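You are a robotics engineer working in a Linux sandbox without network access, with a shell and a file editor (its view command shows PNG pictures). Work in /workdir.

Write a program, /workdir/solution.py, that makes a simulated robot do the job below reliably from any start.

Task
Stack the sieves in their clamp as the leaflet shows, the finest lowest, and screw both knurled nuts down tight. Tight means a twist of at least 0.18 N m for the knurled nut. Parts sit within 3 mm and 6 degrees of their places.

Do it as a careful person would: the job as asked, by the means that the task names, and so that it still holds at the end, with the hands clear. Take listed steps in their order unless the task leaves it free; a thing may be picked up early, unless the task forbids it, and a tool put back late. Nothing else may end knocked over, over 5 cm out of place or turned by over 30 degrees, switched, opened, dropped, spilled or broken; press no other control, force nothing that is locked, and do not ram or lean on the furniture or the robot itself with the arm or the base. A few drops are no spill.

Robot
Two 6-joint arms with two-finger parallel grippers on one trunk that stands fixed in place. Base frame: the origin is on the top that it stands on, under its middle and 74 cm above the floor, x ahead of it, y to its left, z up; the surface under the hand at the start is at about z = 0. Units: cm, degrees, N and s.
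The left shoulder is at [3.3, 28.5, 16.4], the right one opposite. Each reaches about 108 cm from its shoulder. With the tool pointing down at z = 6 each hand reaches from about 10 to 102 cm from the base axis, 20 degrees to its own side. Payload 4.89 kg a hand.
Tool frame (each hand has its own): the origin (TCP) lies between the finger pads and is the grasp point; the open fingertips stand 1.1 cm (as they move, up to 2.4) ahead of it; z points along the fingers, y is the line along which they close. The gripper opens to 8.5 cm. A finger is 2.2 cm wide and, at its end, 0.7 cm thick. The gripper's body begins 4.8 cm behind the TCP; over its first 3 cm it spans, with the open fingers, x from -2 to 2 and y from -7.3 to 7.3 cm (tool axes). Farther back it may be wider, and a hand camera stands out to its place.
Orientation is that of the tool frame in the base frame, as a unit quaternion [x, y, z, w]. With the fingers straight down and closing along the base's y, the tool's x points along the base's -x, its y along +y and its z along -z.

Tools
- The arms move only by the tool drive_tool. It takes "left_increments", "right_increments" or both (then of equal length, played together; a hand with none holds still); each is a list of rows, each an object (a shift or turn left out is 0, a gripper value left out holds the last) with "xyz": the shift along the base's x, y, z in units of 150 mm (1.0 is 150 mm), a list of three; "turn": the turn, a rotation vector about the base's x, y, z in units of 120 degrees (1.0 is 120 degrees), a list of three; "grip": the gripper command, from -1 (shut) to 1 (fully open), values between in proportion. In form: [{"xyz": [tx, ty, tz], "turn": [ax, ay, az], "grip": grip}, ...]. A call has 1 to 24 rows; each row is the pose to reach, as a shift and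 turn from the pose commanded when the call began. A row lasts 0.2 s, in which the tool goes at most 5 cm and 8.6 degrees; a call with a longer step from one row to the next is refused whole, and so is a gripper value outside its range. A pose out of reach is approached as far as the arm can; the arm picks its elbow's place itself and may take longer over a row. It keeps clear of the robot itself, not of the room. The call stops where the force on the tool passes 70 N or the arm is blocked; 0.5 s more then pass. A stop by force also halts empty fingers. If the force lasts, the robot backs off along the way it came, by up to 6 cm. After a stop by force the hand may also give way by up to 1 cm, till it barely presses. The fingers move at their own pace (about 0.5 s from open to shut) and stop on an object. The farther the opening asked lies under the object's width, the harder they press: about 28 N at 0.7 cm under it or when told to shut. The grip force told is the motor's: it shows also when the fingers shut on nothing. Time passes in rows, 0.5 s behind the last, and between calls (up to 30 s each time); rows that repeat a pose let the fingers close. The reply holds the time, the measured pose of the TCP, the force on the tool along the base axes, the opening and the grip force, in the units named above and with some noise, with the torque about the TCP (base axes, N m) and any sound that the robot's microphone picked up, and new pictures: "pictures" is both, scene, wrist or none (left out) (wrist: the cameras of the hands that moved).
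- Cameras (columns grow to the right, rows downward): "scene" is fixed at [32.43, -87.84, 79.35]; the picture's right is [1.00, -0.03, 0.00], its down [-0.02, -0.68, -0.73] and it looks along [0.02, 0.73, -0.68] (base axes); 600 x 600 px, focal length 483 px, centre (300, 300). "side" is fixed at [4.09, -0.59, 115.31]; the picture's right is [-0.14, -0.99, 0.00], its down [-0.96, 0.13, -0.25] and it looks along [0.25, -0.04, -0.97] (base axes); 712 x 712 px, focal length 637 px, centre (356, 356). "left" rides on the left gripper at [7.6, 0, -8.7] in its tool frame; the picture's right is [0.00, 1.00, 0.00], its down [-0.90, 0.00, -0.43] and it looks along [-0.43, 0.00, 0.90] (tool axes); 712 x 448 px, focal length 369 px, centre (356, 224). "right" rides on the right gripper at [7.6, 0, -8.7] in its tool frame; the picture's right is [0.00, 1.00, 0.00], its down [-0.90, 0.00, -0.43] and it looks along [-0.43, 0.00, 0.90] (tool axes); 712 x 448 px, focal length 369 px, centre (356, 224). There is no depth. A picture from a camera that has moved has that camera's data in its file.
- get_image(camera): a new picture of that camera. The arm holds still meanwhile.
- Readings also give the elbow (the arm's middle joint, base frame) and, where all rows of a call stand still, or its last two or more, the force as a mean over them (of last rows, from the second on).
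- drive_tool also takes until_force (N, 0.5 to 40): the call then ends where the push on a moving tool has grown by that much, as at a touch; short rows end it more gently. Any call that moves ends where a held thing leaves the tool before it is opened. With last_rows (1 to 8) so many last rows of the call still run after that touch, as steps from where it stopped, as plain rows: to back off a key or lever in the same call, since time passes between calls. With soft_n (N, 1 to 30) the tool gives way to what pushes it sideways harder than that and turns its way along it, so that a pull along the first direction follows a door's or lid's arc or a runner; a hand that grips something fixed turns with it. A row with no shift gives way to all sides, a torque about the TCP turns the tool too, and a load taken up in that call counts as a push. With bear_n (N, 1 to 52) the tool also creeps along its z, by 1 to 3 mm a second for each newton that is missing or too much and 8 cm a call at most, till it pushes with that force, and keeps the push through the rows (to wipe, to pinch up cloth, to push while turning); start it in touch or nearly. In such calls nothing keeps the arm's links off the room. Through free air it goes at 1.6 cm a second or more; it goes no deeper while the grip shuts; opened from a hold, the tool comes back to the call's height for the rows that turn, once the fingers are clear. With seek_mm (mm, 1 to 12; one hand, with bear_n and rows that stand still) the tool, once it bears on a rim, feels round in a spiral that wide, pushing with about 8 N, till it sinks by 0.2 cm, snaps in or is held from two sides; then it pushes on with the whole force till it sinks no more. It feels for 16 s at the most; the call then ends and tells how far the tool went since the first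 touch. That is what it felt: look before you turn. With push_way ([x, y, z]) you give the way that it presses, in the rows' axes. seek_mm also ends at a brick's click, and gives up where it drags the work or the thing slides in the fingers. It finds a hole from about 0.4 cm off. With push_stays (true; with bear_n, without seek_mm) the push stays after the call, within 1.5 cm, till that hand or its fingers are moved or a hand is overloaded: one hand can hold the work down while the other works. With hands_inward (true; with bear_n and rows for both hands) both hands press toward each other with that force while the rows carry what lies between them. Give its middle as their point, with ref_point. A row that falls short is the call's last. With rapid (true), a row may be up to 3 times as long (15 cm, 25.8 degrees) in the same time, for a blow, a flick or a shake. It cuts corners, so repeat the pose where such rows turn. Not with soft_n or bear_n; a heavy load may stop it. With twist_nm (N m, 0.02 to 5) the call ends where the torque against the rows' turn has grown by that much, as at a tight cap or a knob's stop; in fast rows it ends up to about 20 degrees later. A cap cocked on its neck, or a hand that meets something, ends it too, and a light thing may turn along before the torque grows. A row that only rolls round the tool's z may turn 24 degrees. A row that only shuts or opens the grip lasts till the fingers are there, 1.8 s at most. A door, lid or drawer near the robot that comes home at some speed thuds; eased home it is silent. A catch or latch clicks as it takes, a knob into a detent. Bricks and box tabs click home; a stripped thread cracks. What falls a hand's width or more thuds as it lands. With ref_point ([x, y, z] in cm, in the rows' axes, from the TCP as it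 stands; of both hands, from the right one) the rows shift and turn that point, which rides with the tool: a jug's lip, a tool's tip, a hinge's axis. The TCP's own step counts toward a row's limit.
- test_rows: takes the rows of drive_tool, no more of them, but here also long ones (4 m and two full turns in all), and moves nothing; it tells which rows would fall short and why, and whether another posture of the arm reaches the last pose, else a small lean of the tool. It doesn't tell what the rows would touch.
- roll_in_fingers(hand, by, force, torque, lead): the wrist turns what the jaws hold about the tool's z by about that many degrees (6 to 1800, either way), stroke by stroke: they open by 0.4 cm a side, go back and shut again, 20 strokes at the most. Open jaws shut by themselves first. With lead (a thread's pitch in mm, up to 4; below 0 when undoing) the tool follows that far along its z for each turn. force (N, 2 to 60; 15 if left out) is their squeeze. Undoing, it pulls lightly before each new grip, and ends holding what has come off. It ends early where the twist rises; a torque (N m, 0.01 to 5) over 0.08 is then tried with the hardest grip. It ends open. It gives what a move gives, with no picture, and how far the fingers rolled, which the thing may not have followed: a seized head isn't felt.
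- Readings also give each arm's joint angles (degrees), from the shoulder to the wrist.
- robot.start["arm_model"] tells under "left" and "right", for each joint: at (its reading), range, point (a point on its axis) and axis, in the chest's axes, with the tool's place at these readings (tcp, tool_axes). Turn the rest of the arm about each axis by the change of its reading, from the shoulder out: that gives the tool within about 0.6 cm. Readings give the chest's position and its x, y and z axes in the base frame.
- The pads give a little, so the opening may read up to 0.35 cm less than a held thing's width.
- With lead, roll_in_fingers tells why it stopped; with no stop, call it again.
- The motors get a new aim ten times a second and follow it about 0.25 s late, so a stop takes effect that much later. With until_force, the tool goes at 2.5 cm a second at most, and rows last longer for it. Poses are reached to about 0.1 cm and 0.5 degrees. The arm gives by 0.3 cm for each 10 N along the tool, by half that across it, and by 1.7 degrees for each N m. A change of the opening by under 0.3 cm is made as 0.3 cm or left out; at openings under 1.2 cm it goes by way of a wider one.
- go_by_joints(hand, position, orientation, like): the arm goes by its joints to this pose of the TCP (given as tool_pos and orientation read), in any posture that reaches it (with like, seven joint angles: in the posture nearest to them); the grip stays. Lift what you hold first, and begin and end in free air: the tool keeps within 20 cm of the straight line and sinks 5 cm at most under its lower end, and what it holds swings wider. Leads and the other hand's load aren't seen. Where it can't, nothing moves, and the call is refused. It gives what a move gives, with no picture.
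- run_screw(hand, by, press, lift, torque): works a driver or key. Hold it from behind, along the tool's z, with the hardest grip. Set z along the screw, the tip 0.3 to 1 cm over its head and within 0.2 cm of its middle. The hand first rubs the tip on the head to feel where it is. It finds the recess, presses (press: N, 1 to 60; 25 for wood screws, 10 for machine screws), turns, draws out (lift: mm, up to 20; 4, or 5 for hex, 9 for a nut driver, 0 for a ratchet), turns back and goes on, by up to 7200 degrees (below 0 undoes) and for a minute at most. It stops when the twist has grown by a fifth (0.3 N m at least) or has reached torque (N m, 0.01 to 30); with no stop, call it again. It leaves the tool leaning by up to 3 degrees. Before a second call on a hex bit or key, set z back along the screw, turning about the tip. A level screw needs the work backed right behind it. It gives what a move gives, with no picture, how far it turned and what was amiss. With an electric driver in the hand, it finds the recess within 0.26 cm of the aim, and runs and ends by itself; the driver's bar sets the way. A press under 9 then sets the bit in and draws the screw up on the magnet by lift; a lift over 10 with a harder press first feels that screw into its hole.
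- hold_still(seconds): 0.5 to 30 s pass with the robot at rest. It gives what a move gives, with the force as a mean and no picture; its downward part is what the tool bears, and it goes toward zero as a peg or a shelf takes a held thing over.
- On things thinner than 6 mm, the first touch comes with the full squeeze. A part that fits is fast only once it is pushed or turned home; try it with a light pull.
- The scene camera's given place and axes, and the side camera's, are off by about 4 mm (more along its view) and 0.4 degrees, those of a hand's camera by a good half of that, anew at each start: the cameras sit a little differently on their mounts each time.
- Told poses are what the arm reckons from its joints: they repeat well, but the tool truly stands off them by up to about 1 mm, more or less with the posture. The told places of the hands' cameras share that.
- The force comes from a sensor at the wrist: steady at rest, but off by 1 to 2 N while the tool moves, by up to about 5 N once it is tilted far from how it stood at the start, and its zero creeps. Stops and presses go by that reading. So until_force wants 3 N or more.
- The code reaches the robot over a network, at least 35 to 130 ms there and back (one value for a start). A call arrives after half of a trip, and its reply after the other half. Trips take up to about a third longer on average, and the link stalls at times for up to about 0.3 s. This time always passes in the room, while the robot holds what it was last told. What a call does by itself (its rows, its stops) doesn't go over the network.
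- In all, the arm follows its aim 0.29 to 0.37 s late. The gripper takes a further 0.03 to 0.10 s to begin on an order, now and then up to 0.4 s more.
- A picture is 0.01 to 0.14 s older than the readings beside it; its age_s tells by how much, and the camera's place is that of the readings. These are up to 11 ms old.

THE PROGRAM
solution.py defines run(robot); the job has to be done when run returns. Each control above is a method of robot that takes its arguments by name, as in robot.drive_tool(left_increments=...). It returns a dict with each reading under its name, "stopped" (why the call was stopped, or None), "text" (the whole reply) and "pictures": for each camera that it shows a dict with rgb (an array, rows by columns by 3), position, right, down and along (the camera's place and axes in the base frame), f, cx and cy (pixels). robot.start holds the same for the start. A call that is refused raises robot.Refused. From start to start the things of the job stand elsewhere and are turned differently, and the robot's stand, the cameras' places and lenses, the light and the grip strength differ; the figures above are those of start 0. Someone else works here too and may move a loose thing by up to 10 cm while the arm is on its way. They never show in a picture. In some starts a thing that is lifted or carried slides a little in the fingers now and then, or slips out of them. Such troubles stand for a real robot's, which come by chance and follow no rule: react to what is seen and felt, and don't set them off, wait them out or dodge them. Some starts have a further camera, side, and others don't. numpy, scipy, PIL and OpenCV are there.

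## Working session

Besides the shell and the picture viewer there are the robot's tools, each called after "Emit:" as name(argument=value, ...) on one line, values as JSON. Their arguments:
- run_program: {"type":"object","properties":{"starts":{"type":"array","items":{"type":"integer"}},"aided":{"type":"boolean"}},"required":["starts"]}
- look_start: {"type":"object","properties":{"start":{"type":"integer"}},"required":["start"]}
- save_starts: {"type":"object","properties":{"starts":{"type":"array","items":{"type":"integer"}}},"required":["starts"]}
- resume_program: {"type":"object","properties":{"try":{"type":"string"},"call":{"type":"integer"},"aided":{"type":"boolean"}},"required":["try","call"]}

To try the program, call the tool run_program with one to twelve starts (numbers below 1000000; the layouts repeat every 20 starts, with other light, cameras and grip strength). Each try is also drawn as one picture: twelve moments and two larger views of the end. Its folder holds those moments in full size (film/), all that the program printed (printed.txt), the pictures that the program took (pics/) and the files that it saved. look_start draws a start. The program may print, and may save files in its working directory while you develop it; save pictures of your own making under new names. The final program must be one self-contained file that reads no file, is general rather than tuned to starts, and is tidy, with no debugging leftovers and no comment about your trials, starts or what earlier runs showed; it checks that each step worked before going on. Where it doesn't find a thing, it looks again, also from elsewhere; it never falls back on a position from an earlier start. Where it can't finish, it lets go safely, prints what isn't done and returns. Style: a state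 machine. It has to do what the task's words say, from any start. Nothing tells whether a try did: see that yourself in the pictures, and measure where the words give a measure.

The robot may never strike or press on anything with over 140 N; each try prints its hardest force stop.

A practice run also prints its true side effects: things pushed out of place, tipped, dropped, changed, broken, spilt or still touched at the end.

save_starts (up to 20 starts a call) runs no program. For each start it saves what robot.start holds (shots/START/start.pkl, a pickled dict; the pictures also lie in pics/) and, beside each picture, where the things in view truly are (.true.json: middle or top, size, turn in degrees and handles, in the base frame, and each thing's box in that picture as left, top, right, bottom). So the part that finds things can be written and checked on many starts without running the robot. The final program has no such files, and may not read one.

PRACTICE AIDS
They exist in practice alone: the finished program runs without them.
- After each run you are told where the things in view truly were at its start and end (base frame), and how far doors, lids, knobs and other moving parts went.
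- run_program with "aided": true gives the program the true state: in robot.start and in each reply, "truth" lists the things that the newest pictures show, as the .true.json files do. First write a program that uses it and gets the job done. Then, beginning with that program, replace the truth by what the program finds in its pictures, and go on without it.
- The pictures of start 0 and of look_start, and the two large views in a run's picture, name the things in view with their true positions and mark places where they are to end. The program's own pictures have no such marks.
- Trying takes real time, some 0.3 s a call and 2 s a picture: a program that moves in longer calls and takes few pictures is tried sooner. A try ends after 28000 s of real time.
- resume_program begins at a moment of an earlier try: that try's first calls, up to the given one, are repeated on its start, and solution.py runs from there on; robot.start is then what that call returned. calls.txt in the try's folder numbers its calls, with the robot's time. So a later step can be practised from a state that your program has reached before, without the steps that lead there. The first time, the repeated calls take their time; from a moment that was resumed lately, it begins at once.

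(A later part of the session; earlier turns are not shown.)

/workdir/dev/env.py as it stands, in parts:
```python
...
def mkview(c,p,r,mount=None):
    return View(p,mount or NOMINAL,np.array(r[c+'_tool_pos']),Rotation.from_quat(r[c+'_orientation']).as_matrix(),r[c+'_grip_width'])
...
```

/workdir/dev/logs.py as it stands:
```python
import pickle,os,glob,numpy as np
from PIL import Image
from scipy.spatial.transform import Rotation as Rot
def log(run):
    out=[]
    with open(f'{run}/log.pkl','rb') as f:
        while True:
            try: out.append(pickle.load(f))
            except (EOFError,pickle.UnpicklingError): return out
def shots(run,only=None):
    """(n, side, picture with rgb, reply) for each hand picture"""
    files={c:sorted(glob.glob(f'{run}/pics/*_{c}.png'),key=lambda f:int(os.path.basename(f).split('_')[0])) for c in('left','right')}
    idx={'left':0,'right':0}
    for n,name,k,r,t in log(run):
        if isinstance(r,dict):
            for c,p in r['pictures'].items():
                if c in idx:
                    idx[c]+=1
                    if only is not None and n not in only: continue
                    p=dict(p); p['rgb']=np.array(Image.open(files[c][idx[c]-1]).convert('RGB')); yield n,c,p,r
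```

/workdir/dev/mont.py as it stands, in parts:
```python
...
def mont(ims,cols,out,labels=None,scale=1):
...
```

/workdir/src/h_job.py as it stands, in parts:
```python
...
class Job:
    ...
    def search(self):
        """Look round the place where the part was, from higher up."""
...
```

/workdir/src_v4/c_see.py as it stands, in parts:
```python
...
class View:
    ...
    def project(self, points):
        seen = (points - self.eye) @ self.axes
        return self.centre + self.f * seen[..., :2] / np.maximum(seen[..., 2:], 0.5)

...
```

Emit:
run_program(starts=[196,300,301,302,303,304,305,306,307,308,309,310])

```text
start 196: the program ran to its end; ended at 1047 s after 370 calls; force stops 0; side effects: none; picture: runs/027_start196/film.png
truly, at the start (base frame, cm): sieve clamp middle [26.3, -10.0, 11.9], turned -76.0 degrees; collecting pan middle [12.4, -0.4, 1.3], turned -71.0 degrees; purple sieve middle [35.5, -35.6, 1.3], turned -129.0 degrees; blue sieve middle [30.3, 23.9, 1.3], turned -87.0 degrees; teal sieve middle [28.2, -45.1, 1.3], turned -94.0 degrees; green sieve middle [22.5, 12.2, 1.3], turned -102.0 degrees; yellow sieve middle [26.2, -26.0, 1.3], turned -87.0 degrees; orange sieve middle [42.5, 15.4, 1.3], turned -67.0 degrees; red sieve middle [13.4, -27.6, 1.3], turned -29.0 degrees; sieve lid middle [16.4, 23.2, 1.2], turned -60.0 degrees; clamp bar middle [45.8, 1.4, 0.7], turned -104.0 degrees; thick washer middle [34.7, 10.6, 0.5], turned -107.0 degrees; thick washer middle [37.6, -26.7, 0.5], turned -77.0 degrees; knurled nut middle [44.0, -22.3, 0.8], turned -174.0 degrees; knurled nut middle [43.1, -32.3, 0.8], turned 146.0 degrees; leaflet middle [63.6, -3.1, 13.3], turned -95.0 degrees
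truly, at the end (base frame, cm): sieve clamp middle [26.3, -10.0, 11.9], turned -76.0 degrees; collecting pan middle [26.3, -10.0, 3.2], turned 151.0 degrees; purple sieve middle [26.3, -10.0, 5.2], turned -75.0 degrees; blue sieve middle [26.3, -10.0, 7.2], turned -76.0 degrees; teal sieve middle [26.3, -10.0, 9.2], turned -76.0 degrees; green sieve middle [26.3, -10.0, 11.2], turned -76.0 degrees; yellow sieve middle [26.3, -10.0, 13.2], turned -76.0 degrees; orange sieve middle [26.3, -10.0, 15.2], turned -76.0 degrees; red sieve middle [26.3, -10.0, 17.2], turned -76.0 degrees; sieve lid middle [26.3, -10.0, 19.1], turned -81.0 degrees; clamp bar middle [26.3, -10.0, 21.1], turned -76.0 degrees; thick washer middle [24.6, -3.2, 22.3], turned -159.0 degrees; thick washer middle [28.0, -16.8, 22.3], turned -83.0 degrees; knurled nut middle [24.6, -3.2, 23.6], turned 160.0 degrees; knurled nut middle [28.0, -16.8, 23.6], turned 149.0 degrees
setback: the right arm was stopped in row 5 (right hand): the held thing left the tool; the commanded pose is now the measured one
done: the sieves are stacked and both nuts are tight
207 MB real 1581 s, sim 1047 s, 370 calls

start 300: the program ran to its end; ended at 919 s after 348 calls; force stops 0; side effects: none; picture: runs/027_start300/film.png
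truly, at the start (base frame, cm): sieve clamp middle [27.6, -8.9, 11.9], turned -93.0 degrees; collecting pan middle [17.1, 2.0, 1.3], turned -95.0 degrees; purple sieve middle [33.7, -36.4, 1.3], turned -120.0 degrees; blue sieve middle [24.0, 28.6, 1.3], turned -85.0 degrees; teal sieve middle [18.3, -46.0, 1.3], turned -78.0 degrees; green sieve middle [24.6, 17.2, 1.3], turned -99.0 degrees; yellow sieve middle [18.8, -24.6, 1.3], turned -112.0 degrees; orange sieve middle [37.8, 15.5, 1.3], turned -101.0 degrees; red sieve middle [18.1, -33.9, 1.3], turned -55.0 degrees; sieve lid middle [16.0, 12.1, 1.2], turned -116.0 degrees; clamp bar middle [43.8, -0.3, 0.7], turned -116.0 degrees; thick washer middle [23.3, 7.5, 0.5], turned -118.0 degrees; thick washer middle [44.1, -22.0, 0.5], turned -81.0 degrees; knurled nut middle [38.4, -20.7, 0.8], turned 178.0 degrees; knurled nut middle [44.5, -32.1, 0.8], turned 159.0 degrees; leaflet middle [64.8, -13.4, 13.3], turned -91.0 degrees
truly, at the end (base frame, cm): sieve clamp middle [27.6, -8.9, 11.9], turned -93.0 degrees; collecting pan middle [27.6, -8.9, 3.2], turned -103.0 degrees; purple sieve middle [27.6, -8.9, 5.2], turned -92.0 degrees; blue sieve middle [27.6, -8.9, 7.2], turned -93.0 degrees; teal sieve middle [27.6, -8.9, 9.2], turned -94.0 degrees; green sieve middle [27.6, -8.9, 11.2], turned -94.0 degrees; yellow sieve middle [27.6, -8.9, 13.2], turned -92.0 degrees; orange sieve middle [27.6, -8.9, 15.2], turned -93.0 degrees; red sieve middle [27.6, -8.9, 17.2], turned -93.0 degrees; sieve lid middle [27.6, -9.0, 19.1], turned -165.0 degrees; clamp bar middle [27.6, -9.0, 21.1], turned -93.0 degrees; thick washer middle [28.0, -1.9, 22.3], turned -160.0 degrees; thick washer middle [27.2, -15.9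, 22.3], turned -88.0 degrees; knurled nut middle [27.9, -1.9, 23.6], turned 145.0 degrees; knurled nut middle [27.2, -15.9, 23.6], turned 162.0 degrees
done: the sieves are stacked and both nuts are tight
209 MB real 1448 s, sim 918 s, 348 calls

start 301: the program ran to its end; ended at 871 s after 340 calls; force stops 0; side effects: none; picture: runs/027_start301/film.png
truly, at the start (base frame, cm): sieve clamp middle [26.7, 0.6, 11.9], turned -107.0 degrees; collecting pan middle [21.0, 15.9, 1.3], turned -81.0 degrees; purple sieve middle [37.1, -26.2, 1.3], turned -101.0 degrees; blue sieve middle [39.0, 37.0, 1.3], turned -108.0 degrees; teal sieve middle [14.1, -24.4, 1.3], turned -125.0 degrees; green sieve middle [24.2, 25.4, 1.3], turned -94.0 degrees; yellow sieve middle [27.0, -16.0, 1.3], turned -80.0 degrees; orange sieve middle [34.1, 23.2, 1.3], turned -83.0 degrees; red sieve middle [28.8, -26.3, 1.3], turned -81.0 degrees; sieve lid middle [15.4, 27.1, 1.2], turned -56.0 degrees; clamp bar middle [41.7, 12.1, 0.7], turned -84.0 degrees; thick washer middle [27.7, 17.8, 0.5], turned -87.0 degrees; thick washer middle [38.7, -12.4, 0.5], turned -70.0 degrees; knurled nut middle [40.9, -18.9, 0.8], turned 156.0 degrees; knurled nut middle [47.7, -17.8, 0.8], turned 170.0 degrees; leaflet middle [59.4, 7.9, 13.3], turned -79.0 degrees
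truly, at the end (base frame, cm): sieve clamp middle [26.7, 0.5, 11.9], turned -107.0 degrees; collecting pan middle [26.7, 0.5, 3.2], turned -133.0 degrees; purple sieve middle [26.7, 0.5, 5.2], turned -106.0 degrees; blue sieve middle [26.8, 0.5, 7.2], turned -108.0 degrees; teal sieve middle [26.8, 0.5, 9.2], turned -108.0 degrees; green sieve middle [26.7, 0.5, 11.2], turned -106.0 degrees; yellow sieve middle [26.7, 0.5, 13.2], turned -106.0 degrees; orange sieve middle [26.7, 0.5, 15.2], turned -106.0 degrees; red sieve middle [26.7, 0.5, 17.2], turned -106.0 degrees; sieve lid middle [26.7, 0.5, 19.1], turned -49.0 degrees; clamp bar middle [26.7, 0.5, 21.1], turned -107.0 degrees; thick washer middle [28.7, 7.2, 22.3], turned -122.0 degrees; thick washer middle [24.7, -6.2, 22.3], turned -27.0 degrees; knurled nut middle [24.6, -6.2, 23.6], turned 177.0 degrees; knurled nut middle [28.7, 7.2, 23.6], turned 138.0 degrees
done: the sieves are stacked and both nuts are tight
206 MB real 1374 s, sim 870 s, 340 calls

start 302: the program ran to its end; ended at 941 s after 375 calls; force stops 0; side effects: none; picture: runs/027_start302/film.png
truly, at the start (base frame, cm): sieve clamp middle [24.6, -9.7, 11.9], turned -115.0 degrees; collecting pan middle [18.1, 6.9, 1.3], turned -89.0 degrees; purple sieve middle [44.3, -26.2, 1.3], turned -140.0 degrees; blue sieve middle [42.4, 17.6, 1.3], turned -99.0 degrees; teal sieve middle [37.9, -41.0, 1.3], turned -88.0 degrees; green sieve middle [19.4, 15.8, 1.3], turned -72.0 degrees; yellow sieve middle [18.3, -26.0, 1.3], turned -94.0 degrees; orange sieve middle [30.9, 14.8, 1.3], turned -99.0 degrees; red sieve middle [25.5, -35.8, 1.3], turned -64.0 degrees; sieve lid middle [20.1, 27.9, 1.2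], turned -87.0 degrees; clamp bar middle [43.3, -3.3, 0.7], turned -125.0 degrees; thick washer middle [28.3, 5.3, 0.5], turned -82.0 degrees; thick washer middle [28.8, -27.4, 0.5], turned -101.0 degrees; knurled nut middle [42.7, -18.6, 0.8], turned 141.0 degrees; knurled nut middle [46.1, -36.8, 0.8], turned -168.0 degrees; leaflet middle [62.8, -16.2, 13.3], turned -87.0 degrees
truly, at the end (base frame, cm): sieve clamp middle [24.6, -9.7, 11.9], turned -115.0 degrees; collecting pan middle [24.6, -9.7, 3.2], turned -139.0 degrees; purple sieve middle [24.6, -9.7, 5.2], turned -115.0 degrees; blue sieve middle [24.6, -9.6, 7.2], turned -115.0 degrees; teal sieve middle [24.6, -9.6, 9.2], turned -115.0 degrees; green sieve middle [24.6, -9.6, 11.2], turned -117.0 degrees; yellow sieve middle [24.6, -9.6, 13.2], turned -115.0 degrees; orange sieve middle [24.6, -9.6, 15.2], turned -116.0 degrees; red sieve middle [24.6, -9.6, 17.2], turned -114.0 degrees; sieve lid middle [24.6, -9.5, 19.1], turned -97.0 degrees; clamp bar middle [24.7, -9.8, 21.1], turned -115.0 degrees; thick washer middle [27.6, -3.4, 22.3], turned -100.0 degrees; thick washer middle [21.7, -16.1, 22.3], turned -68.0 degrees; knurled nut middle [27.5, -3.4, 23.6], turned 130.0 degrees; knurled nut middle [21.6, -16.1, 23.6], turned 178.0 degrees
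done: the sieves are stacked and both nuts are tight
206 MB real 1446 s, sim 941 s, 375 calls

start 303: the program ran to its end; ended at 1014 s after 356 calls; force stops 0; side effects: none; picture: runs/027_start303/film.png
truly, at the start (base frame, cm): sieve clamp middle [26.5, -14.5, 11.9], turned -126.0 degrees; collecting pan middle [21.4, 1.1, 1.3], turned -78.0 degrees; purple sieve middle [39.3, -39.7, 1.3], turned -96.0 degrees; blue sieve middle [36.1, 22.0, 1.3], turned -103.0 degrees; teal sieve middle [35.2, -52.8, 1.3], turned -68.0 degrees; green sieve middle [22.1, 13.5, 1.3], turned -102.0 degrees; yellow sieve middle [24.2, -30.7, 1.3], turned -68.0 degrees; orange sieve middle [35.1, 8.9, 1.3], turned -92.0 degrees; red sieve middle [29.7, -41.3, 1.3], turned -99.0 degrees; sieve lid middle [13.3, 19.6, 1.2], turned -129.0 degrees; clamp bar middle [43.2, 3.6, 0.7], turned -96.0 degrees; thick washer middle [29.0, -0.9, 0.5], turned -77.0 degrees; thick washer middle [35.3, -30.2, 0.5], turned -65.0 degrees; knurled nut middle [42.0, -29.2, 0.8], turned 177.0 degrees; knurled nut middle [52.3, -33.1, 0.8], turned -164.0 degrees; leaflet middle [61.9, -5.5, 13.3], turned -90.0 degrees
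truly, at the end (base frame, cm): sieve clamp middle [26.5, -14.5, 11.9], turned -125.0 degrees; collecting pan middle [26.5, -14.5, 3.2], turned -138.0 degrees; purple sieve middle [26.5, -14.5, 5.2], turned -124.0 degrees; blue sieve middle [26.5, -14.5, 7.2], turned -126.0 degrees; teal sieve middle [26.5, -14.4, 9.2], turned -125.0 degrees; green sieve middle [26.5, -14.4, 11.2], turned -125.0 degrees; yellow sieve middle [26.5, -14.4, 13.2], turned -125.0 degrees; orange sieve middle [26.5, -14.5, 15.2], turned -126.0 degrees; red sieve middle [26.5, -14.5, 17.2], turned -126.0 degrees; sieve lid middle [26.5, -14.5, 19.1], turned -160.0 degrees; clamp bar middle [26.6, -14.4, 21.1], turned -125.0 degrees; thick washer middle [30.6, -8.7, 22.3], turned -48.0 degrees; thick washer middle [22.5, -20.2, 22.3], turned -76.0 degrees; knurled nut middle [30.5, -8.8, 23.6], turned -28.0 degrees; knurled nut middle [22.4, -20.2, 23.6], turned -170.0 degrees
setback: the right arm was stopped in row 3 (right hand): the held thing left the tool; the commanded pose is now the measured one
done: the sieves are stacked and both nuts are tight
207 MB real 1541 s, sim 1013 s, 356 calls

start 304: the program ran to its end; ended at 920 s after 359 calls; force stops 0; side effects: none; picture: runs/027_start304/film.png
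truly, at the start (base frame, cm): sieve clamp middle [24.5, 0.6, 11.9], turned -94.0 degrees; collecting pan middle [36.5, 8.3, 1.3], turned -86.0 degrees; purple sieve middle [39.7, -24.6, 1.3], turned -112.0 degrees; blue sieve middle [28.7, 33.7, 1.3], turned -111.0 degrees; teal sieve middle [37.0, -35.7, 1.3], turned -65.0 degrees; green sieve middle [12.6, 19.0, 1.3], turned -67.0 degrees; yellow sieve middle [24.1, -16.9, 1.3], turned -91.0 degrees; orange sieve middle [23.6, 23.8, 1.3], turned -102.0 degrees; red sieve middle [17.2, -27.8, 1.3], turned -86.0 degrees; sieve lid middle [14.8, 29.4, 1.2], turned -108.0 degrees; clamp bar middle [44.5, 14.3, 0.7], turned -83.0 degrees; thick washer middle [23.0, 16.1, 0.5], turned -109.0 degrees; thick washer middle [40.5, -7.3, 0.5], turned -118.0 degrees; knurled nut middle [47.5, -12.3, 0.8], turned -165.0 degrees; knurled nut middle [39.5, -16.8, 0.8], turned -168.0 degrees; leaflet middle [63.1, 3.6, 13.3], turned -89.0 degrees
truly, at the end (base frame, cm): sieve clamp middle [24.5, 0.6, 11.9], turned -94.0 degrees; collecting pan middle [24.5, 0.6, 3.2], turned -110.0 degrees; purple sieve middle [24.5, 0.6, 5.2], turned -93.0 degrees; blue sieve middle [24.5, 0.6, 7.2], turned -93.0 degrees; teal sieve middle [24.6, 0.7, 9.2], turned -93.0 degrees; green sieve middle [24.6, 0.6, 11.2], turned -94.0 degrees; yellow sieve middle [24.6, 0.6, 13.2], turned -93.0 degrees; orange sieve middle [24.6, 0.6, 15.2], turned -94.0 degrees; red sieve middle [24.6, 0.6, 17.2], turned -93.0 degrees; sieve lid middle [24.6, 0.6, 19.1], turned -112.0 degrees; clamp bar middle [24.5, 0.6, 21.1], turned -94.0 degrees; thick washer middle [25.0, 7.5, 22.3], turned -78.0 degrees; thick washer middle [24.1, -6.4, 22.3], turned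 -76.0 degrees; knurled nut middle [25.0, 7.6, 23.6], turned 170.0 degrees; knurled nut middle [24.0, -6.4, 23.6], turned 170.0 degrees
done: the sieves are stacked and both nuts are tight
207 MB real 1398 s, sim 919 s, 359 calls

start 305: the program ran to its end; ended at 1012 s after 393 calls; force stops 0; side effects: none; picture: runs/027_start305/film.png
truly, at the start (base frame, cm): sieve clamp middle [28.4, -1.4, 11.9], turned -94.0 degrees; collecting pan middle [14.7, 15.3, 1.3], turned -110.0 degrees; purple sieve middle [33.3, -29.9, 1.3], turned -89.0 degrees; blue sieve middle [34.8, 35.0, 1.3], turned -113.0 degrees; teal sieve middle [24.4, -35.1, 1.3], turned -69.0 degrees; green sieve middle [24.7, 29.0, 1.3], turned -80.0 degrees; yellow sieve middle [15.3, -16.4, 1.3], turned -76.0 degrees; orange sieve middle [33.2, 25.7, 1.3], turned -70.0 degrees; red sieve middle [16.0, -24.4, 1.3], turned -87.0 degrees; sieve lid middle [14.7, 24.3, 1.2], turned -79.0 degrees; clamp bar middle [39.6, 12.3, 0.7], turned -90.0 degrees; thick washer middle [26.0, 17.3, 0.5], turned -102.0 degrees; thick washer middle [30.7, -18.8, 0.5], turned -55.0 degrees; knurled nut middle [37.8, -9.2, 0.8], turned -179.0 degrees; knurled nut middle [49.7, -17.2, 0.8], turned 179.0 degrees; leaflet middle [58.9, 9.9, 13.3], turned -80.0 degrees
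truly, at the end (base frame, cm): sieve clamp middle [28.4, -1.4, 11.9], turned -94.0 degrees; collecting pan middle [28.4, -1.4, 3.2], turned -130.0 degrees; purple sieve middle [28.5, -1.4, 5.2], turned -94.0 degrees; blue sieve middle [28.5, -1.4, 7.2], turned -94.0 degrees; teal sieve middle [28.4, -1.4, 9.2], turned -93.0 degrees; green sieve middle [28.4, -1.4, 11.2], turned -93.0 degrees; yellow sieve middle [28.5, -1.4, 13.2], turned -93.0 degrees; orange sieve middle [28.5, -1.4, 15.2], turned -94.0 degrees; red sieve middle [28.5, -1.4, 17.2], turned -94.0 degrees; sieve lid middle [28.5, -1.4, 19.1], turned -58.0 degrees; clamp bar middle [28.5, -1.4, 21.1], turned -94.0 degrees; thick washer middle [29.0, 5.6, 22.3], turned -143.0 degrees; thick washer middle [27.9, -8.3, 22.3], turned -19.0 degrees; knurled nut middle [28.9, 5.6, 23.6], turned 47.0 degrees; knurled nut middle [27.9, -8.3, 23.6], turned -162.0 degrees
done: the sieves are stacked and both nuts are tight
207 MB real 1561 s, sim 1011 s, 393 calls

start 306: the program ran to its end; ended at 987 s after 366 calls; force stops 0; side effects: none; picture: runs/027_start306/film.png
truly, at the start (base frame, cm): sieve clamp middle [26.8, -10.8, 11.9], turned -96.0 degrees; collecting pan middle [19.3, 5.8, 1.3], turned -118.0 degrees; purple sieve middle [41.3, -35.9, 1.3], turned -140.0 degrees; blue sieve middle [39.2, 27.3, 1.3], turned -102.0 degrees; teal sieve middle [31.0, -48.7, 1.3], turned -92.0 degrees; green sieve middle [23.6, 15.0, 1.3], turned -99.0 degrees; yellow sieve middle [12.0, -17.1, 1.3], turned -51.0 degrees; orange sieve middle [33.8, 12.2, 1.3], turned -100.0 degrees; red sieve middle [13.9, -27.9, 1.3], turned -75.0 degrees; sieve lid middle [14.0, 20.2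, 1.2], turned -96.0 degrees; clamp bar middle [42.5, 6.8, 0.7], turned -76.0 degrees; thick washer middle [38.2, -7.6, 0.5], turned -123.0 degrees; thick washer middle [28.6, -26.7, 0.5], turned -123.0 degrees; knurled nut middle [42.4, -20.5, 0.8], turned 159.0 degrees; knurled nut middle [48.3, -27.0, 0.8], turned 163.0 degrees; leaflet middle [60.7, 0.1, 13.3], turned -86.0 degrees
truly, at the end (base frame, cm): sieve clamp middle [26.8, -10.9, 11.9], turned -97.0 degrees; collecting pan middle [26.9, -10.9, 3.2], turned -159.0 degrees; purple sieve middle [26.9, -10.9, 5.2], turned -95.0 degrees; blue sieve middle [26.9, -10.9, 7.2], turned -97.0 degrees; teal sieve middle [26.9, -10.9, 9.2], turned -97.0 degrees; green sieve middle [26.9, -10.9, 11.2], turned -97.0 degrees; yellow sieve middle [26.9, -10.9, 13.2], turned -96.0 degrees; orange sieve middle [27.0, -10.9, 15.2], turned -96.0 degrees; red sieve middle [26.9, -10.9, 17.2], turned -95.0 degrees; sieve lid middle [26.9, -10.9, 19.1], turned -123.0 degrees; clamp bar middle [26.9, -10.8, 21.1], turned -97.0 degrees; thick washer middle [27.7, -3.9, 22.3], turned -126.0 degrees; thick washer middle [26.0, -17.8, 22.3], turned -99.0 degrees; knurled nut middle [27.6, -3.9, 23.6], turned 139.0 degrees; knurled nut middle [26.0, -17.8, 23.6], turned 126.0 degrees
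done: the sieves are stacked and both nuts are tight
206 MB real 1453 s, sim 986 s, 366 calls

start 307: the program ran to its end; ended at 407 s after 223 calls; force stops 0; side effects: none; picture: runs/027_start307/film.png
truly, at the start (base frame, cm): sieve clamp middle [27.4, -9.9, 11.9], turned -80.0 degrees; collecting pan middle [15.3, 1.8, 1.3], turned -64.0 degrees; purple sieve middle [40.2, -36.7, 1.3], turned -120.0 degrees; blue sieve middle [33.1, 25.3, 1.3], turned -79.0 degrees; teal sieve middle [31.9, -48.6, 1.3], turned -94.0 degrees; green sieve middle [24.6, 7.8, 1.3], turned -102.0 degrees; yellow sieve middle [17.7, -25.6, 1.3], turned -51.0 degrees; orange sieve middle [32.7, 14.7, 1.3], turned -81.0 degrees; red sieve middle [28.0, -38.0, 1.3], turned -67.0 degrees; sieve lid middle [23.7, 22.4, 1.2], turned -85.0 degrees; clamp bar middle [43.5, 14.0, 0.7], turned -110.0 degrees; thick washer middle [37.2, -0.6, 0.5], turned -105.0 degrees; thick washer middle [33.6, -26.7, 0.5], turned -83.0 degrees; knurled nut middle [45.9, -25.8, 0.8], turned -171.0 degrees; knurled nut middle [38.8, -25.4, 0.8], turned 172.0 degrees; leaflet middle [63.0, 1.9, 13.3], turned -98.0 degrees
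truly, at the end (base frame, cm): sieve clamp middle [27.4, -9.9, 11.9], turned -80.0 degrees; collecting pan middle [27.4, -9.8, 3.2], turned 29.0 degrees; purple sieve middle [27.4, -9.8, 5.2], turned -79.0 degrees; blue sieve middle [27.4, -9.8, 7.2], turned -81.0 degrees; teal sieve middle [27.5, -9.8, 9.2], turned -80.0 degrees; green sieve middle [27.5, -9.8, 11.2], turned -81.0 degrees; yellow sieve middle [30.2, -14.8, 4.8], turned -35.0 degrees; orange sieve middle [32.7, 14.7, 1.3], turned -81.0 degrees; red sieve middle [28.0, -38.0, 1.3], turned -67.0 degrees; sieve lid middle [23.7, 22.4, 1.2], turned -85.0 degrees; clamp bar middle [43.5, 14.0, 0.7], turned -110.0 degrees; thick washer middle [37.2, -0.6, 0.5], turned -105.0 degrees; thick washer middle [33.6, -26.7, 0.5], turned -83.0 degrees; knurled nut middle [45.9, -25.8, 0.8], turned -171.0 degrees; knurled nut middle [38.8, -25.4, 0.8], turned 172.0 degrees
setback: the right arm was stopped in row 7 (right hand): the held thing left the tool; the commanded pose is now the measured one
stopped: no yellow stands in view and within reach; not done: yellow, orange, red, lid, bar, washer, washer, nut, nut
208 MB real 422 s, sim 406 s, 223 calls

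start 308: the program ran to its end; ended at 1207 s after 500 calls; force stops 0; side effects: none; picture: runs/027_start308/film.png
truly, at the start (base frame, cm): sieve clamp middle [31.0, -20.5, 11.9], turned -96.0 degrees; collecting pan middle [12.8, -8.9, 1.3], turned -61.0 degrees; purple sieve middle [34.2, -44.4, 1.3], turned -103.0 degrees; blue sieve middle [33.0, 17.2, 1.3], turned -107.0 degrees; teal sieve middle [19.5, -54.9, 1.3], turned -123.0 degrees; green sieve middle [22.5, 5.8, 1.3], turned -108.0 degrees; yellow sieve middle [11.8, -30.6, 1.3], turned -99.0 degrees; orange sieve middle [32.7, 5.4, 1.3], turned -51.0 degrees; red sieve middle [19.3, -42.4, 1.3], turned -92.0 degrees; sieve lid middle [12.0, 10.1, 1.2], turned -107.0 degrees; clamp bar middle [42.9, 4.6, 0.7], turned -97.0 degrees; thick washer middle [45.5, -8.6, 0.5], turned -111.0 degrees; thick washer middle [21.4, -34.6, 0.5], turned -75.0 degrees; knurled nut middle [48.2, -36.0, 0.8], turned -161.0 degrees; knurled nut middle [43.5, -47.9, 0.8], turned -151.0 degrees; leaflet middle [61.9, -10.4, 13.3], turned -97.0 degrees
truly, at the end (base frame, cm): sieve clamp middle [31.0, -20.5, 11.9], turned -96.0 degrees; collecting pan middle [31.0, -20.5, 3.2], turned -48.0 degrees; purple sieve middle [31.0, -20.5, 5.2], turned -95.0 degrees; blue sieve middle [31.0, -20.5, 7.2], turned -95.0 degrees; teal sieve middle [31.0, -20.5, 9.2], turned -98.0 degrees; green sieve middle [31.0, -20.6, 11.2], turned -98.0 degrees; yellow sieve middle [31.0, -20.6, 13.2], turned -98.0 degrees; orange sieve middle [31.0, -20.6, 15.2], turned -98.0 degrees; red sieve middle [31.0, -20.6, 17.2], turned -98.0 degrees; sieve lid middle [31.0, -20.5, 19.1], turned -113.0 degrees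; clamp bar middle [31.0, -20.6, 21.1], turned -96.0 degrees; thick washer middle [31.8, -13.6, 22.3], turned -162.0 degrees; thick washer middle [30.2, -27.5, 22.3], turned -158.0 degrees; knurled nut middle [31.7, -13.6, 23.6], turned -174.0 degrees; knurled nut middle [30.2, -27.5, 23.6], turned -172.0 degrees
setback: the right arm was stopped in row 3 (right hand): the held thing left the tool; the commanded pose is now the measured one
setback: the right arm was stopped in row 1 (right hand): the held thing left the tool; the commanded pose is now the measured one
setback: the right arm was stopped in row 5 (right hand): the held thing left the tool; the commanded pose is now the measured one
done: the sieves are stacked and both nuts are tight
207 MB real 1601 s, sim 1207 s, 500 calls

start 309: the program ran to its end; ended at 932 s after 373 calls; force stops 0; side effects: none; picture: runs/027_start309/film.png
truly, at the start (base frame, cm): sieve clamp middle [27.7, -10.0, 11.9], turned -106.0 degrees; collecting pan middle [24.9, 5.1, 1.3], turned -83.0 degrees; purple sieve middle [33.4, -32.7, 1.3], turned -96.0 degrees; blue sieve middle [30.2, 27.8, 1.3], turned -100.0 degrees; teal sieve middle [35.0, -41.9, 1.3], turned -95.0 degrees; green sieve middle [11.0, 6.8, 1.3], turned -126.0 degrees; yellow sieve middle [12.6, -17.8, 1.3], turned -95.0 degrees; orange sieve middle [22.9, 17.1, 1.3], turned -100.0 degrees; red sieve middle [18.2, -29.6, 1.3], turned -87.0 degrees; sieve lid middle [13.9, 18.9, 1.2], turned -106.0 degrees; clamp bar middle [44.2, 14.3, 0.7], turned -96.0 degrees; thick washer middle [45.3, -5.9, 0.5], turned -108.0 degrees; thick washer middle [26.2, -26.3, 0.5], turned -88.0 degrees; knurled nut middle [41.7,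 -25.1, 0.8], turned 167.0 degrees; knurled nut middle [43.1, -37.7, 0.8], turned -162.0 degrees; leaflet middle [61.6, -4.0, 13.3], turned -86.0 degrees
truly, at the end (base frame, cm): sieve clamp middle [27.7, -10.0, 11.9], turned -106.0 degrees; collecting pan middle [27.7, -10.0, 3.2], turned -106.0 degrees; purple sieve middle [27.7, -10.0, 5.2], turned -106.0 degrees; blue sieve middle [27.7, -10.0, 7.2], turned -106.0 degrees; teal sieve middle [27.7, -10.0, 9.2], turned -106.0 degrees; green sieve middle [27.7, -10.0, 11.2], turned -105.0 degrees; yellow sieve middle [27.7, -10.0, 13.2], turned -105.0 degrees; orange sieve middle [27.7, -10.0, 15.2], turned -107.0 degrees; red sieve middle [27.7, -10.0, 17.2], turned -104.0 degrees; sieve lid middle [27.8, -10.0, 19.1], turned -125.0 degrees; clamp bar middle [27.8, -10.0, 21.1], turned -106.0 degrees; thick washer middle [25.8, -16.8, 22.3], turned -79.0 degrees; thick washer middle [29.6, -3.3, 22.3], turned -49.0 degrees; knurled nut middle [29.7, -3.3, 23.6], turned 177.0 degrees; knurled nut middle [25.8, -16.7, 23.6], turned 179.0 degrees
setback: the right arm was stopped in row 4 (right hand): the held thing left the tool; the commanded pose is now the measured one
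done: the sieves are stacked and both nuts are tight
206 MB real 1452 s, sim 931 s, 373 calls

start 310: the program ran to its end; ended at 892 s after 335 calls; force stops 0; side effects: none; picture: runs/027_start310/film.png
truly, at the start (base frame, cm): sieve clamp middle [28.6, -19.5, 11.9], turned -71.0 degrees; collecting pan middle [27.4, -3.9, 1.3], turned -86.0 degrees; purple sieve middle [33.9, -49.1, 1.3], turned -109.0 degrees; blue sieve middle [29.2, 18.6, 1.3], turned -98.0 degrees; teal sieve middle [14.9, -54.3, 1.3], turned -102.0 degrees; green sieve middle [15.8, 5.3, 1.3], turned -81.0 degrees; yellow sieve middle [21.0, -34.5, 1.3], turned -90.0 degrees; orange sieve middle [34.3, 6.5, 1.3], turned -86.0 degrees; red sieve middle [18.7, -44.4, 1.3], turned -68.0 degrees; sieve lid middle [20.8, 15.0, 1.2], turned -112.0 degrees; clamp bar middle [44.0, 1.4, 0.7], turned -93.0 degrees; thick washer middle [40.9, -14.6, 0.5], turned -72.0 degrees; thick washer middle [36.6, -35.0, 0.5], turned -101.0 degrees; knurled nut middle [41.3, -34.3, 0.8], turned 176.0 degrees; knurled nut middle [43.6, -47.9, 0.8], turned 161.0 degrees; leaflet middle [61.5, -17.6, 13.3], turned -93.0 degrees
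truly, at the end (base frame, cm): sieve clamp middle [28.5, -19.5, 11.9], turned -71.0 degrees; collecting pan middle [28.6, -19.5, 3.2], turned -88.0 degrees; purple sieve middle [28.6, -19.5, 5.2], turned -72.0 degrees; blue sieve middle [28.6, -19.5, 7.2], turned -71.0 degrees; teal sieve middle [28.6, -19.5, 9.2], turned -73.0 degrees; green sieve middle [28.6, -19.5, 11.2], turned -73.0 degrees; yellow sieve middle [28.6, -19.5, 13.2], turned -73.0 degrees; orange sieve middle [28.6, -19.5, 15.2], turned -71.0 degrees; red sieve middle [28.6, -19.5, 17.2], turned -72.0 degrees; sieve lid middle [28.7, -19.5, 19.1], turned -154.0 degrees; clamp bar middle [28.6, -19.6, 21.1], turned -71.0 degrees; thick washer middle [26.4, -12.9, 22.3], turned -113.0 degrees; thick washer middle [30.8, -26.2, 22.3], turned -122.0 degrees; knurled nut middle [26.3, -12.9, 23.6], turned 168.0 degrees; knurled nut middle [30.7, -26.2, 23.6], turned 142.0 degrees
done: the sieves are stacked and both nuts are tight
207 MB real 1411 s, sim 892 s, 335 calls
```

```bash
cd /workdir; grep -n "" runs/027_start307/trace.txt | sed -n '75,140p' | cut -c1-200; ls runs/027_start307/pics | grep png | tail -60 | tr '\n' ' '
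```

```text
75:[108 200s]    refit_clamp 0.10 [27.34 -9.84 -0.  ] a-80.2 lean0.1 v0.83 f0.86
76:[108 200s] STACK green 
77:[109 203s]    measure [-0.08 -0.01  3.02] tilt -0.3 a 215.0
78:[109 203s]    rim [0.02 0.11]
79:[112 208s]    measure [-0.07 -0.01  3.02] tilt -0.3 a 215.0
80:[112 208s]    underside green 0.02 at [ 27.36  -9.76  12.93 -25.18  -0.37] stop True
81:[112 208s] RELEASE green 
82:[113 210s] INSPECT green 
83:[114 212s]    part_at_seat green [ 0.17  0.04 -0.09] lean0.8 f0.76
84:[115 213s] APPROACH yellow 
85:[115 213s] HOVER yellow 
86:[119 223s] GRASP yellow right pick [ 17.9  -25.44   3.14  55.   -15.  ] place None None part [ 17.74 -25.67   0.  ] None
87:[124 232s] SET_ASIDE yellow 
88:[126 236s]    measure [-0.53  0.01  3.13] tilt -15.5 a None
89:[130 245s] APPROACH yellow 
90:[130 245s] HOVER yellow 
91:[132 247s] HOVER yellow 
92:[134 250s] GRASP yellow right pick [ 42.07 -17.94   2.99  74.     0.  ] place 0.0 44.770605440262514 part [ 42.07 -17.94   0.  ] 219.0
93:[139 258s] CARRY yellow 
94:[141 260s]    stop: stopped in row 7 (right hand): the held thing left the tool; the commanded pose is now the
95:[141 260s] SETBACK the right arm was stopped in row 7 (right hand): the held thing left the tool; the commanded pose is now the measured one
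96:[141 260s] RECOVER yellow 
97:[143 263s] SEEK yellow 
98:[145 266s]    strays [array([ 29.8, -14.6]), array([ 37.8, -25.6]), array([ 45. , -26.6])]
99:[160 297s]    strays [array([ 30.6, -14.4]), array([ 45. , -26.4]), array([ 37.8, -25.8])]
100:[168 312s]    strays [array([ 37.8, -25.8]), array([ 45. , -26.4])]
101:[170 316s]    strays [array([ 29.8, -16.4]), array([ 37.6, -25.4]), array([ 44.6, -26. ])]
102:[172 318s]    strays [array([ 45.8, -24.8]), array([ 30.2, -12.6]), array([ 40.2, -24.6])]
103:[180 330s]    lay yellow [ 29.22 -12.79   3.62] a60.7 lean120.1 v1.00 f0.42 -> [ 29.22 -12.79   3.72] up [-0.55 -0.67 -0.5 ] tumbled True
104:[180 330s] APPROACH yellow 
105:[180 330s] SURVEY yellow 
106:[191 352s]    take_stock missing [] yellow:1.70 washer:2.38 washer:1.90 orange:1.74 nut:1.60 lid:1.56 red:1.52 nut:1.30 bar:1.23
107:[191 352s] APPROACH yellow 
108:[191 352s] SURVEY yellow 
109:[201 369s]    take_stock missing [] yellow:1.70 washer:2.37 washer:1.95 orange:1.73 lid:1.63 red:1.49 nut:1.45 nut:1.26 bar:1.23
110:[201 369s] APPROACH yellow 
111:[201 369s] SURVEY yellow 
112:[211 385s]    take_stock missing [] yellow:1.70 washer:2.38 washer:1.90 orange:1.73 lid:1.63 red:1.50 nut:1.45 bar:1.31 nut:1.28
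113:[211 385s] APPROACH yellow 
114:[211 385s] SURVEY yellow 
115:[221 401s]    take_stock missing [] yellow:1.70 washer:1.97 washer:1.82 orange:1.73 lid:1.56 nut:1.47 red:1.43 bar:1.28 nut:1.23
116:[221 401s] APPROACH yellow 
117:[221 401s] SURVEY yellow 
118:[221 401s] GIVE_UP yellow 
075_left.png 077_left.png 081_left.png 083_left.png 089_right.png 092_right.png 094_right.png 098_right.png 105_right.png 108_right.png 110_right.png 114_right.png 115_right.png 119_right.png 121_right.png 127_left.png 129_left.png 131_left.png 135_left.png 136_left.png 140_left.png 142_left.png 148_right.png 150_right.png 152_right.png 156_right.png 163_right.png 165_right.png 167_right.png 169_right.png 173_right.png 177_right.png 180_right.png 184_right.png 188_right.png 191_right.png 194_right.png 197_right.png 200_right.png 203_right.png 205_left.png 207_right.png 212_right.png 216_right.png 219_right.png 221_left.png 224_left.png 228_right.png 230_right.png 232_left.png 234_left.png 239_right.png 241_right.png 243_left.png 245_left.png 250_right.png 252_right.png 254_left.png 256_left.png 260_right.png 
```

View /workdir/runs/027_start307/film.png

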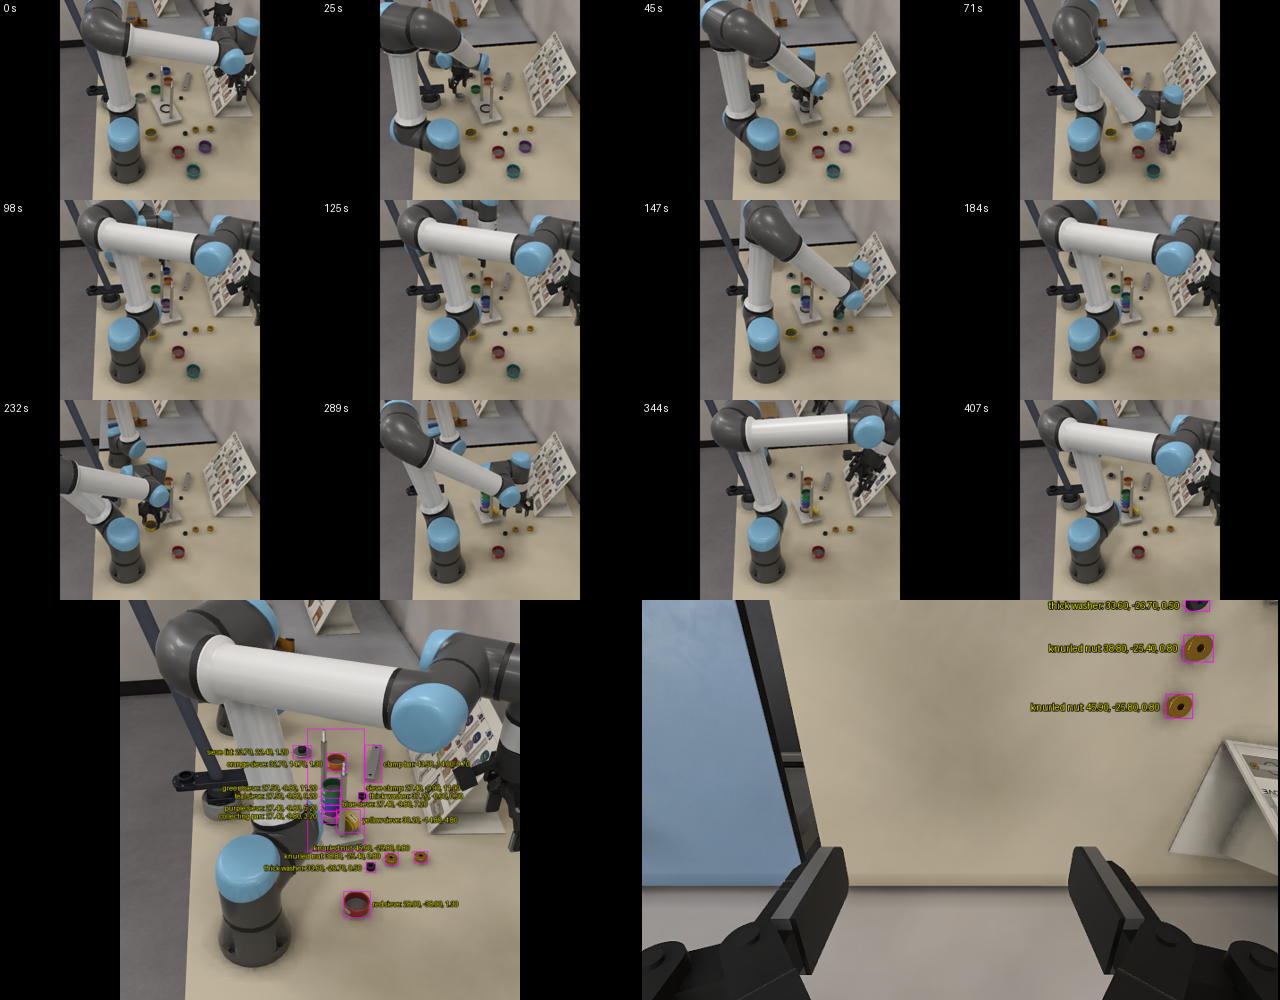

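```bash
cd /workdir/dev && cat > t_307.py <<'E'
from env import *
run='../runs/027_start307'
L={x[0]:x for x in log(run)}
for n in range(136,146):
    _,name,k,r,_t=L[n]
    if isinstance(r,dict) and 'right_tool_pos' in r: print(n,name,len(k.get('right_increments',[])),r['right_tool_pos'],r['right_grip_width'],(r.get('stopped') or '')[:50])
print(L[141][3]['text'][:900])
inc=np.array([r['xyz'] for r in L[141][2]['right_increments']])*15; print(inc+L[139][3]['right_tool_pos'])
ims=[];lab=[]
for n,c,p,r in shots(run,range(143,181)):
    v=mkview(c,p,r); px=v.project(np.array([30.2,-14.8,4.8]))
    im=np.pad(v.rgb.astype(np.uint8),((200,200),(200,200),(0,0)))
    x,y=np.clip(px,0,[712,448]).astype(int)+200
    ims.append(cv2.resize(im[y-110:y+110,x-110:x+110],None,fx=1.4,fy=1.4)); lab.append(f'{n} {v.eye.round(0)}')
mont(ims,4,'/workdir/pics/m.png',lab)
E
python t_307.py
```

```text
136 drive_tool 2 [42.09, -17.91, 3.0] 7.07 
137 drive_tool 2 [42.04, -17.98, 2.99] 7.07 
138 drive_tool 2 [42.04, -17.98, 3.01] 5.51 
139 drive_tool 3 [42.03, -17.97, 7.92] 5.51 
141 drive_tool 12 [41.07, -17.48, 29.65] 4.56 stopped in row 7 (right hand): the held thing left
142 drive_tool 2 [41.07, -17.47, 29.66] 7.07 
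143 drive_tool 2 [41.07, -17.46, 29.66] 7.07 
145 drive_tool 13 [39.96, -18.02, 37.01] 8.51 
time_s: 260.2
left_tool_pos: [45.99, 54.99, 36.96]
left_orientation: [0.003, 1.0, 0.0, -0.002]
left_wrist_force: [0.4, -0.5, -0.2]
left_moment: [0.08, 0.04, 0.04]
left_grip_width: 8.51
left_grip_force: 0.0
left_joint angles: [-36.5, -12.4, 0.0, 97.5, 85.0, 90.1, -36.8]
left_elbow: [-0.9, 36.0, 57.9]
right_tool_pos: [41.07, -17.48, 29.65]
right_orientation: [-0.589, 0.808, -0.001, 0.0]
right_wrist_force: [0.4, -0.7, -0.1]
right_moment: [0.12, 0.05, -0.01]
right_grip_width: 4.56
right_grip_force: 0.1
right_joint angles: [16.8, -11.3, 0.0, 107.5, 96.2, 90.1, -55.5]
right_elbow: [-2.2, -43.69, 58.09]
right joints allow a turn about the tool's z of: [230.0, -120.0]
chest position: [-0.02, -0.0, 16.41]
chest axes: [[1.0, 0.0, 0.0], [0.0, 1.0, 0.0], [0.0, 0.0, 1.0]]
heard: thud
stopped in row 7 (right hand): the held thing left the tool; the commanded pose is now the measured one
[[ 42.03 -17.97  12.26]
 [ 42.03 -17.97  16.6 ]
 [ 42.03 -17.97  20.93]
 [ 42.03 -17.97  25.27]
 [ 42.03 -17.97  29.61]
 [ 42.03 -17.97  29.61]
 [ 38.36 -15.95  29.61]
 [ 34.68 -13.93  29.61]
 [ 31.01 -11.9   29.61]
 [ 27.34  -9.88  29.61]
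 [ 27.34  -9.88  29.61]
 [ 27.34  -9.88  29.61]]
```

View /workdir/pics/m.png

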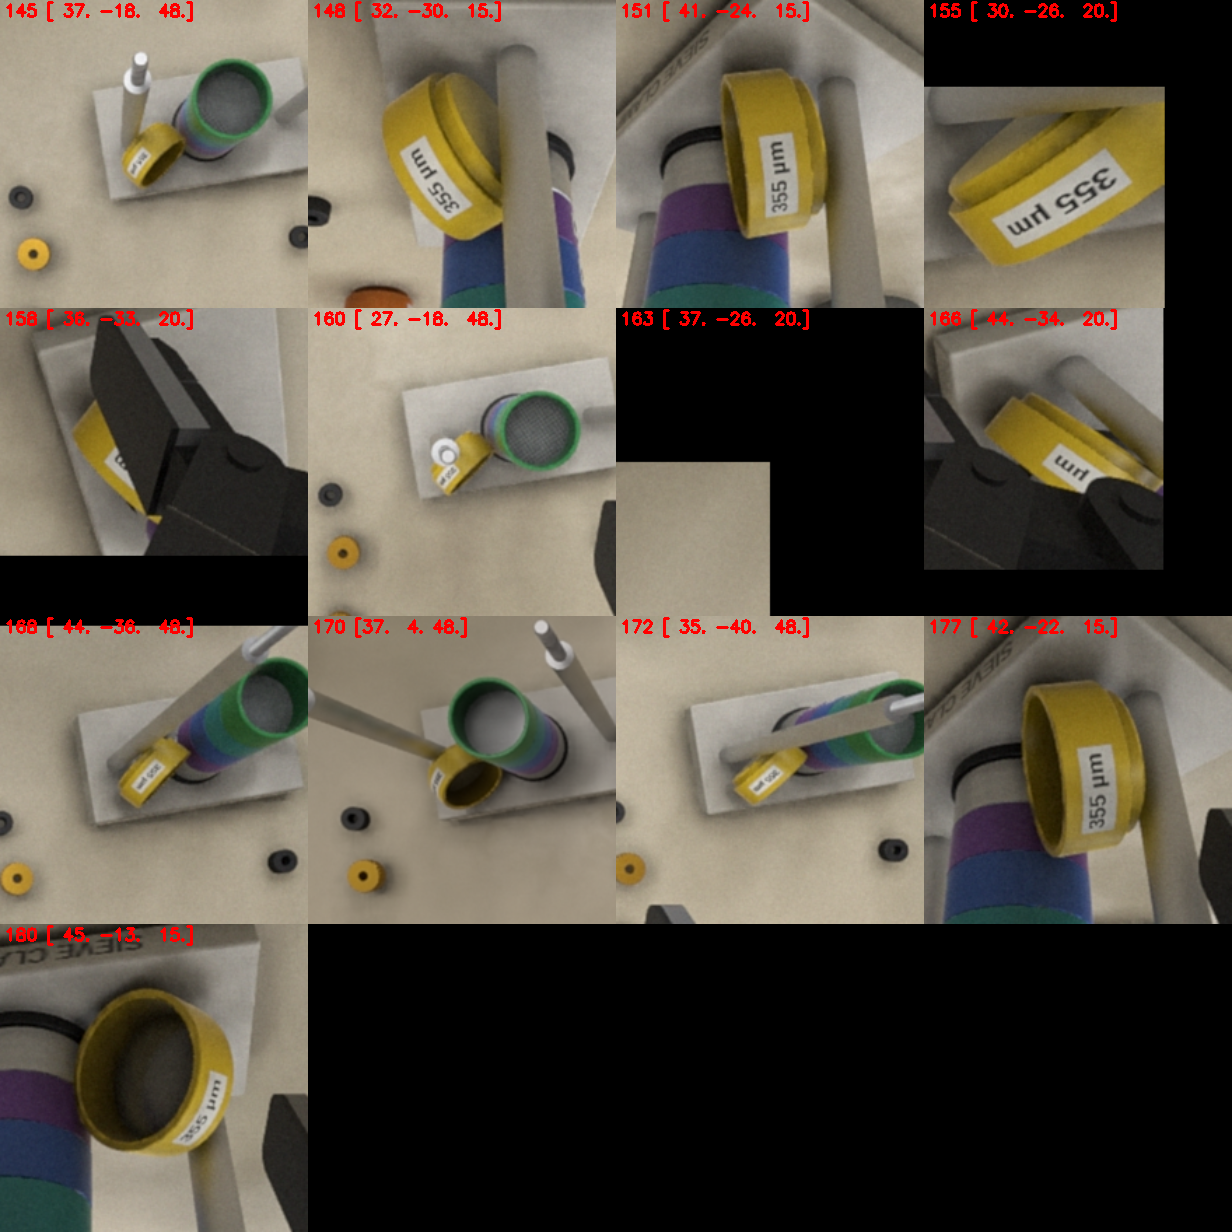

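```bash
cd /workdir/dev && cat > t_slips.py <<'E'
from env import *
import re
for run in sorted(glob.glob('../runs/01[4-9]_*')+glob.glob('../runs/02[03679]_*')):
    if not os.path.exists(run+'/trace.txt'): continue
    T=open(run+'/trace.txt').read().splitlines()
    if not any('held thing' in l or 'slipped' in l for l in T): continue
    L={x[0]:x for x in log(run)}
    for i,l in enumerate(T):
        if 'SETBACK' in l and ('held thing' in l or 'slipped' in l):
            n=int(re.match(r'\[(\d+)',l)[1]); r=L[n][3]
            st=[x for x in T[:i] if re.match(r'\[.*?\] [A-Z_]+ ',x)][-1].split('] ')[1]
            g=[x for x in T[:i] if re.match(r'\[.*?\] GRASP',x)][-1]; side='left' if ' left ' in g else 'right'
            pick=np.array(re.search(r'pick \[(.*?)\]',g)[1].split(),float)
            nx=[x for x in T[i:] if re.match(r'\[.*?\] GRASP',x)]
            lay=[x for x in T[i:i+25] if ' lay ' in x]
            row=re.search(r'row (\d+)',r.get('stopped') or '')
            print(run[8:],st[:18].ljust(18),'row',row and row[1],'pick',pick[:2].round(0),'at',np.round(r[side+'_tool_pos']),'->',re.search(r'part (\[.*?\])',nx[0])[1] if nx else None, lay[0].split('->')[1].split('up')[1] if lay else '')
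E
python t_slips.py
```

```text
014_start48 CARRY yellow       row 7 pick [ 44. -22.] at [ 43. -22.  30.] -> None 
014_start51 GRASP teal right p row 3 pick [ 15. -27.] at [ 15. -27.   8.] -> [ 13.64 -26.82   0.  ] 
018_start44 GRASP yellow right row 3 pick [ 24. -17.] at [ 24. -17.   8.] -> [ 25.8  -19.86   0.  ] 
018_start58 CARRY nut          row 10 pick [ 44. -34.] at [ 35. -24.  29.] -> [ 40.65 -29.67   0.  ] 
019_start101 GRASP green left p row 3 pick [40. 30.] at [40. 30.  8.] -> [39.45 31.76  0.  ] 
019_start103 GRASP teal right p row 3 pick [ 35. -53.] at [ 35. -53.   8.] -> [ 33.02 -51.81   0.  ] 
019_start105 GRASP orange left  row 3 pick [33. 26.] at [33. 26.  8.] -> [33.93 27.65  0.  ] 
023_start127 GRASP pan right pi row 3 pick [15.  2.] at [15.  2.  8.] -> [15.36  1.98  0.  ] 
023_start132 GRASP orange left  row 3 pick [35. 25.] at [35. 25.  8.] -> [34.79 25.03  0.  ] 
023_start136 CARRY nut          row 4 pick [ 44. -22.] at [ 44. -22.  23.] -> [42.94 -9.16  0.  ] 
023_start154 GRASP red right pi row 3 pick [ 36. -22.] at [ 36. -22.   8.] -> [ 38.03 -19.12   0.  ] 
026_start136 GRASP pan left pic row 3 pick [12. -0.] at [12. -0.  8.] -> [12.88 -1.69  0.  ]  [0. 0. 1.] tumbled False
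026_start136 GRASP blue left pi row 3 pick [30. 24.] at [30. 24.  8.] -> [30.87 24.53  0.  ]  [0. 0. 1.] tumbled False
026_start203 GRASP lid left pic row 3 pick [38. 22.] at [38. 22.  9.] -> [37.92 21.87  0.  ]  [0. 0. 1.] tumbled False
026_start207 CARRY purple       row 5 pick [ 40. -37.] at [ 40. -37.  28.] -> [ 36.3  -34.55   0.  ]  [0. 0. 1.] tumbled False
026_start207 CARRY yellow       row 4 pick [ 42. -18.] at [ 42. -18.  24.] -> [ 53.28 -21.16   2.6 ]  [-0. -0. -1.] tumbled True
026_start219 GRASP teal right p row 3 pick [ 38. -22.] at [ 38. -22.   8.] -> [ 38.2  -20.42   0.  ]  [0. 0. 1.] tumbled False
027_start196 CARRY pan          row 5 pick [12. -0.] at [12. -1. 25.] -> [13.8   1.47  0.  ]  [0. 0. 1.] tumbled False
027_start303 GRASP nut right pi row 3 pick [ 42. -29.] at [ 42. -29.   8.] -> [ 38.61 -25.18   1.6 ]  [-0. -0. -1.] tumbled True
027_start307 CARRY yellow       row 7 pick [ 42. -18.] at [ 41. -17.  30.] -> None  [-0.55 -0.67 -0.5 ] tumbled True
027_start308 GRASP blue right p row 3 pick [33. 17.] at [33. 17.  8.] -> [32.28 18.62  0.  ]  [0. 0. 1.] tumbled False
027_start308 SET_ASIDE yellow   row 1 pick [ 12. -30.] at [ 12. -30.   9.] -> [ 12.29 -30.39   0.  ]  [0. 0. 1.] tumbled False
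027_start308 CARRY lid          row 5 pick [12. 10.] at [12. 10. 26.] -> [11.78 11.21  0.  ]  [0. 0. 1.] tumbled False
027_start309 SET_ASIDE red      row 4 pick [ 18. -29.] at [ 21. -29.  14.] -> [ 18.27 -26.12   0.  ]  [0. 0. 1.] tumbled False
```

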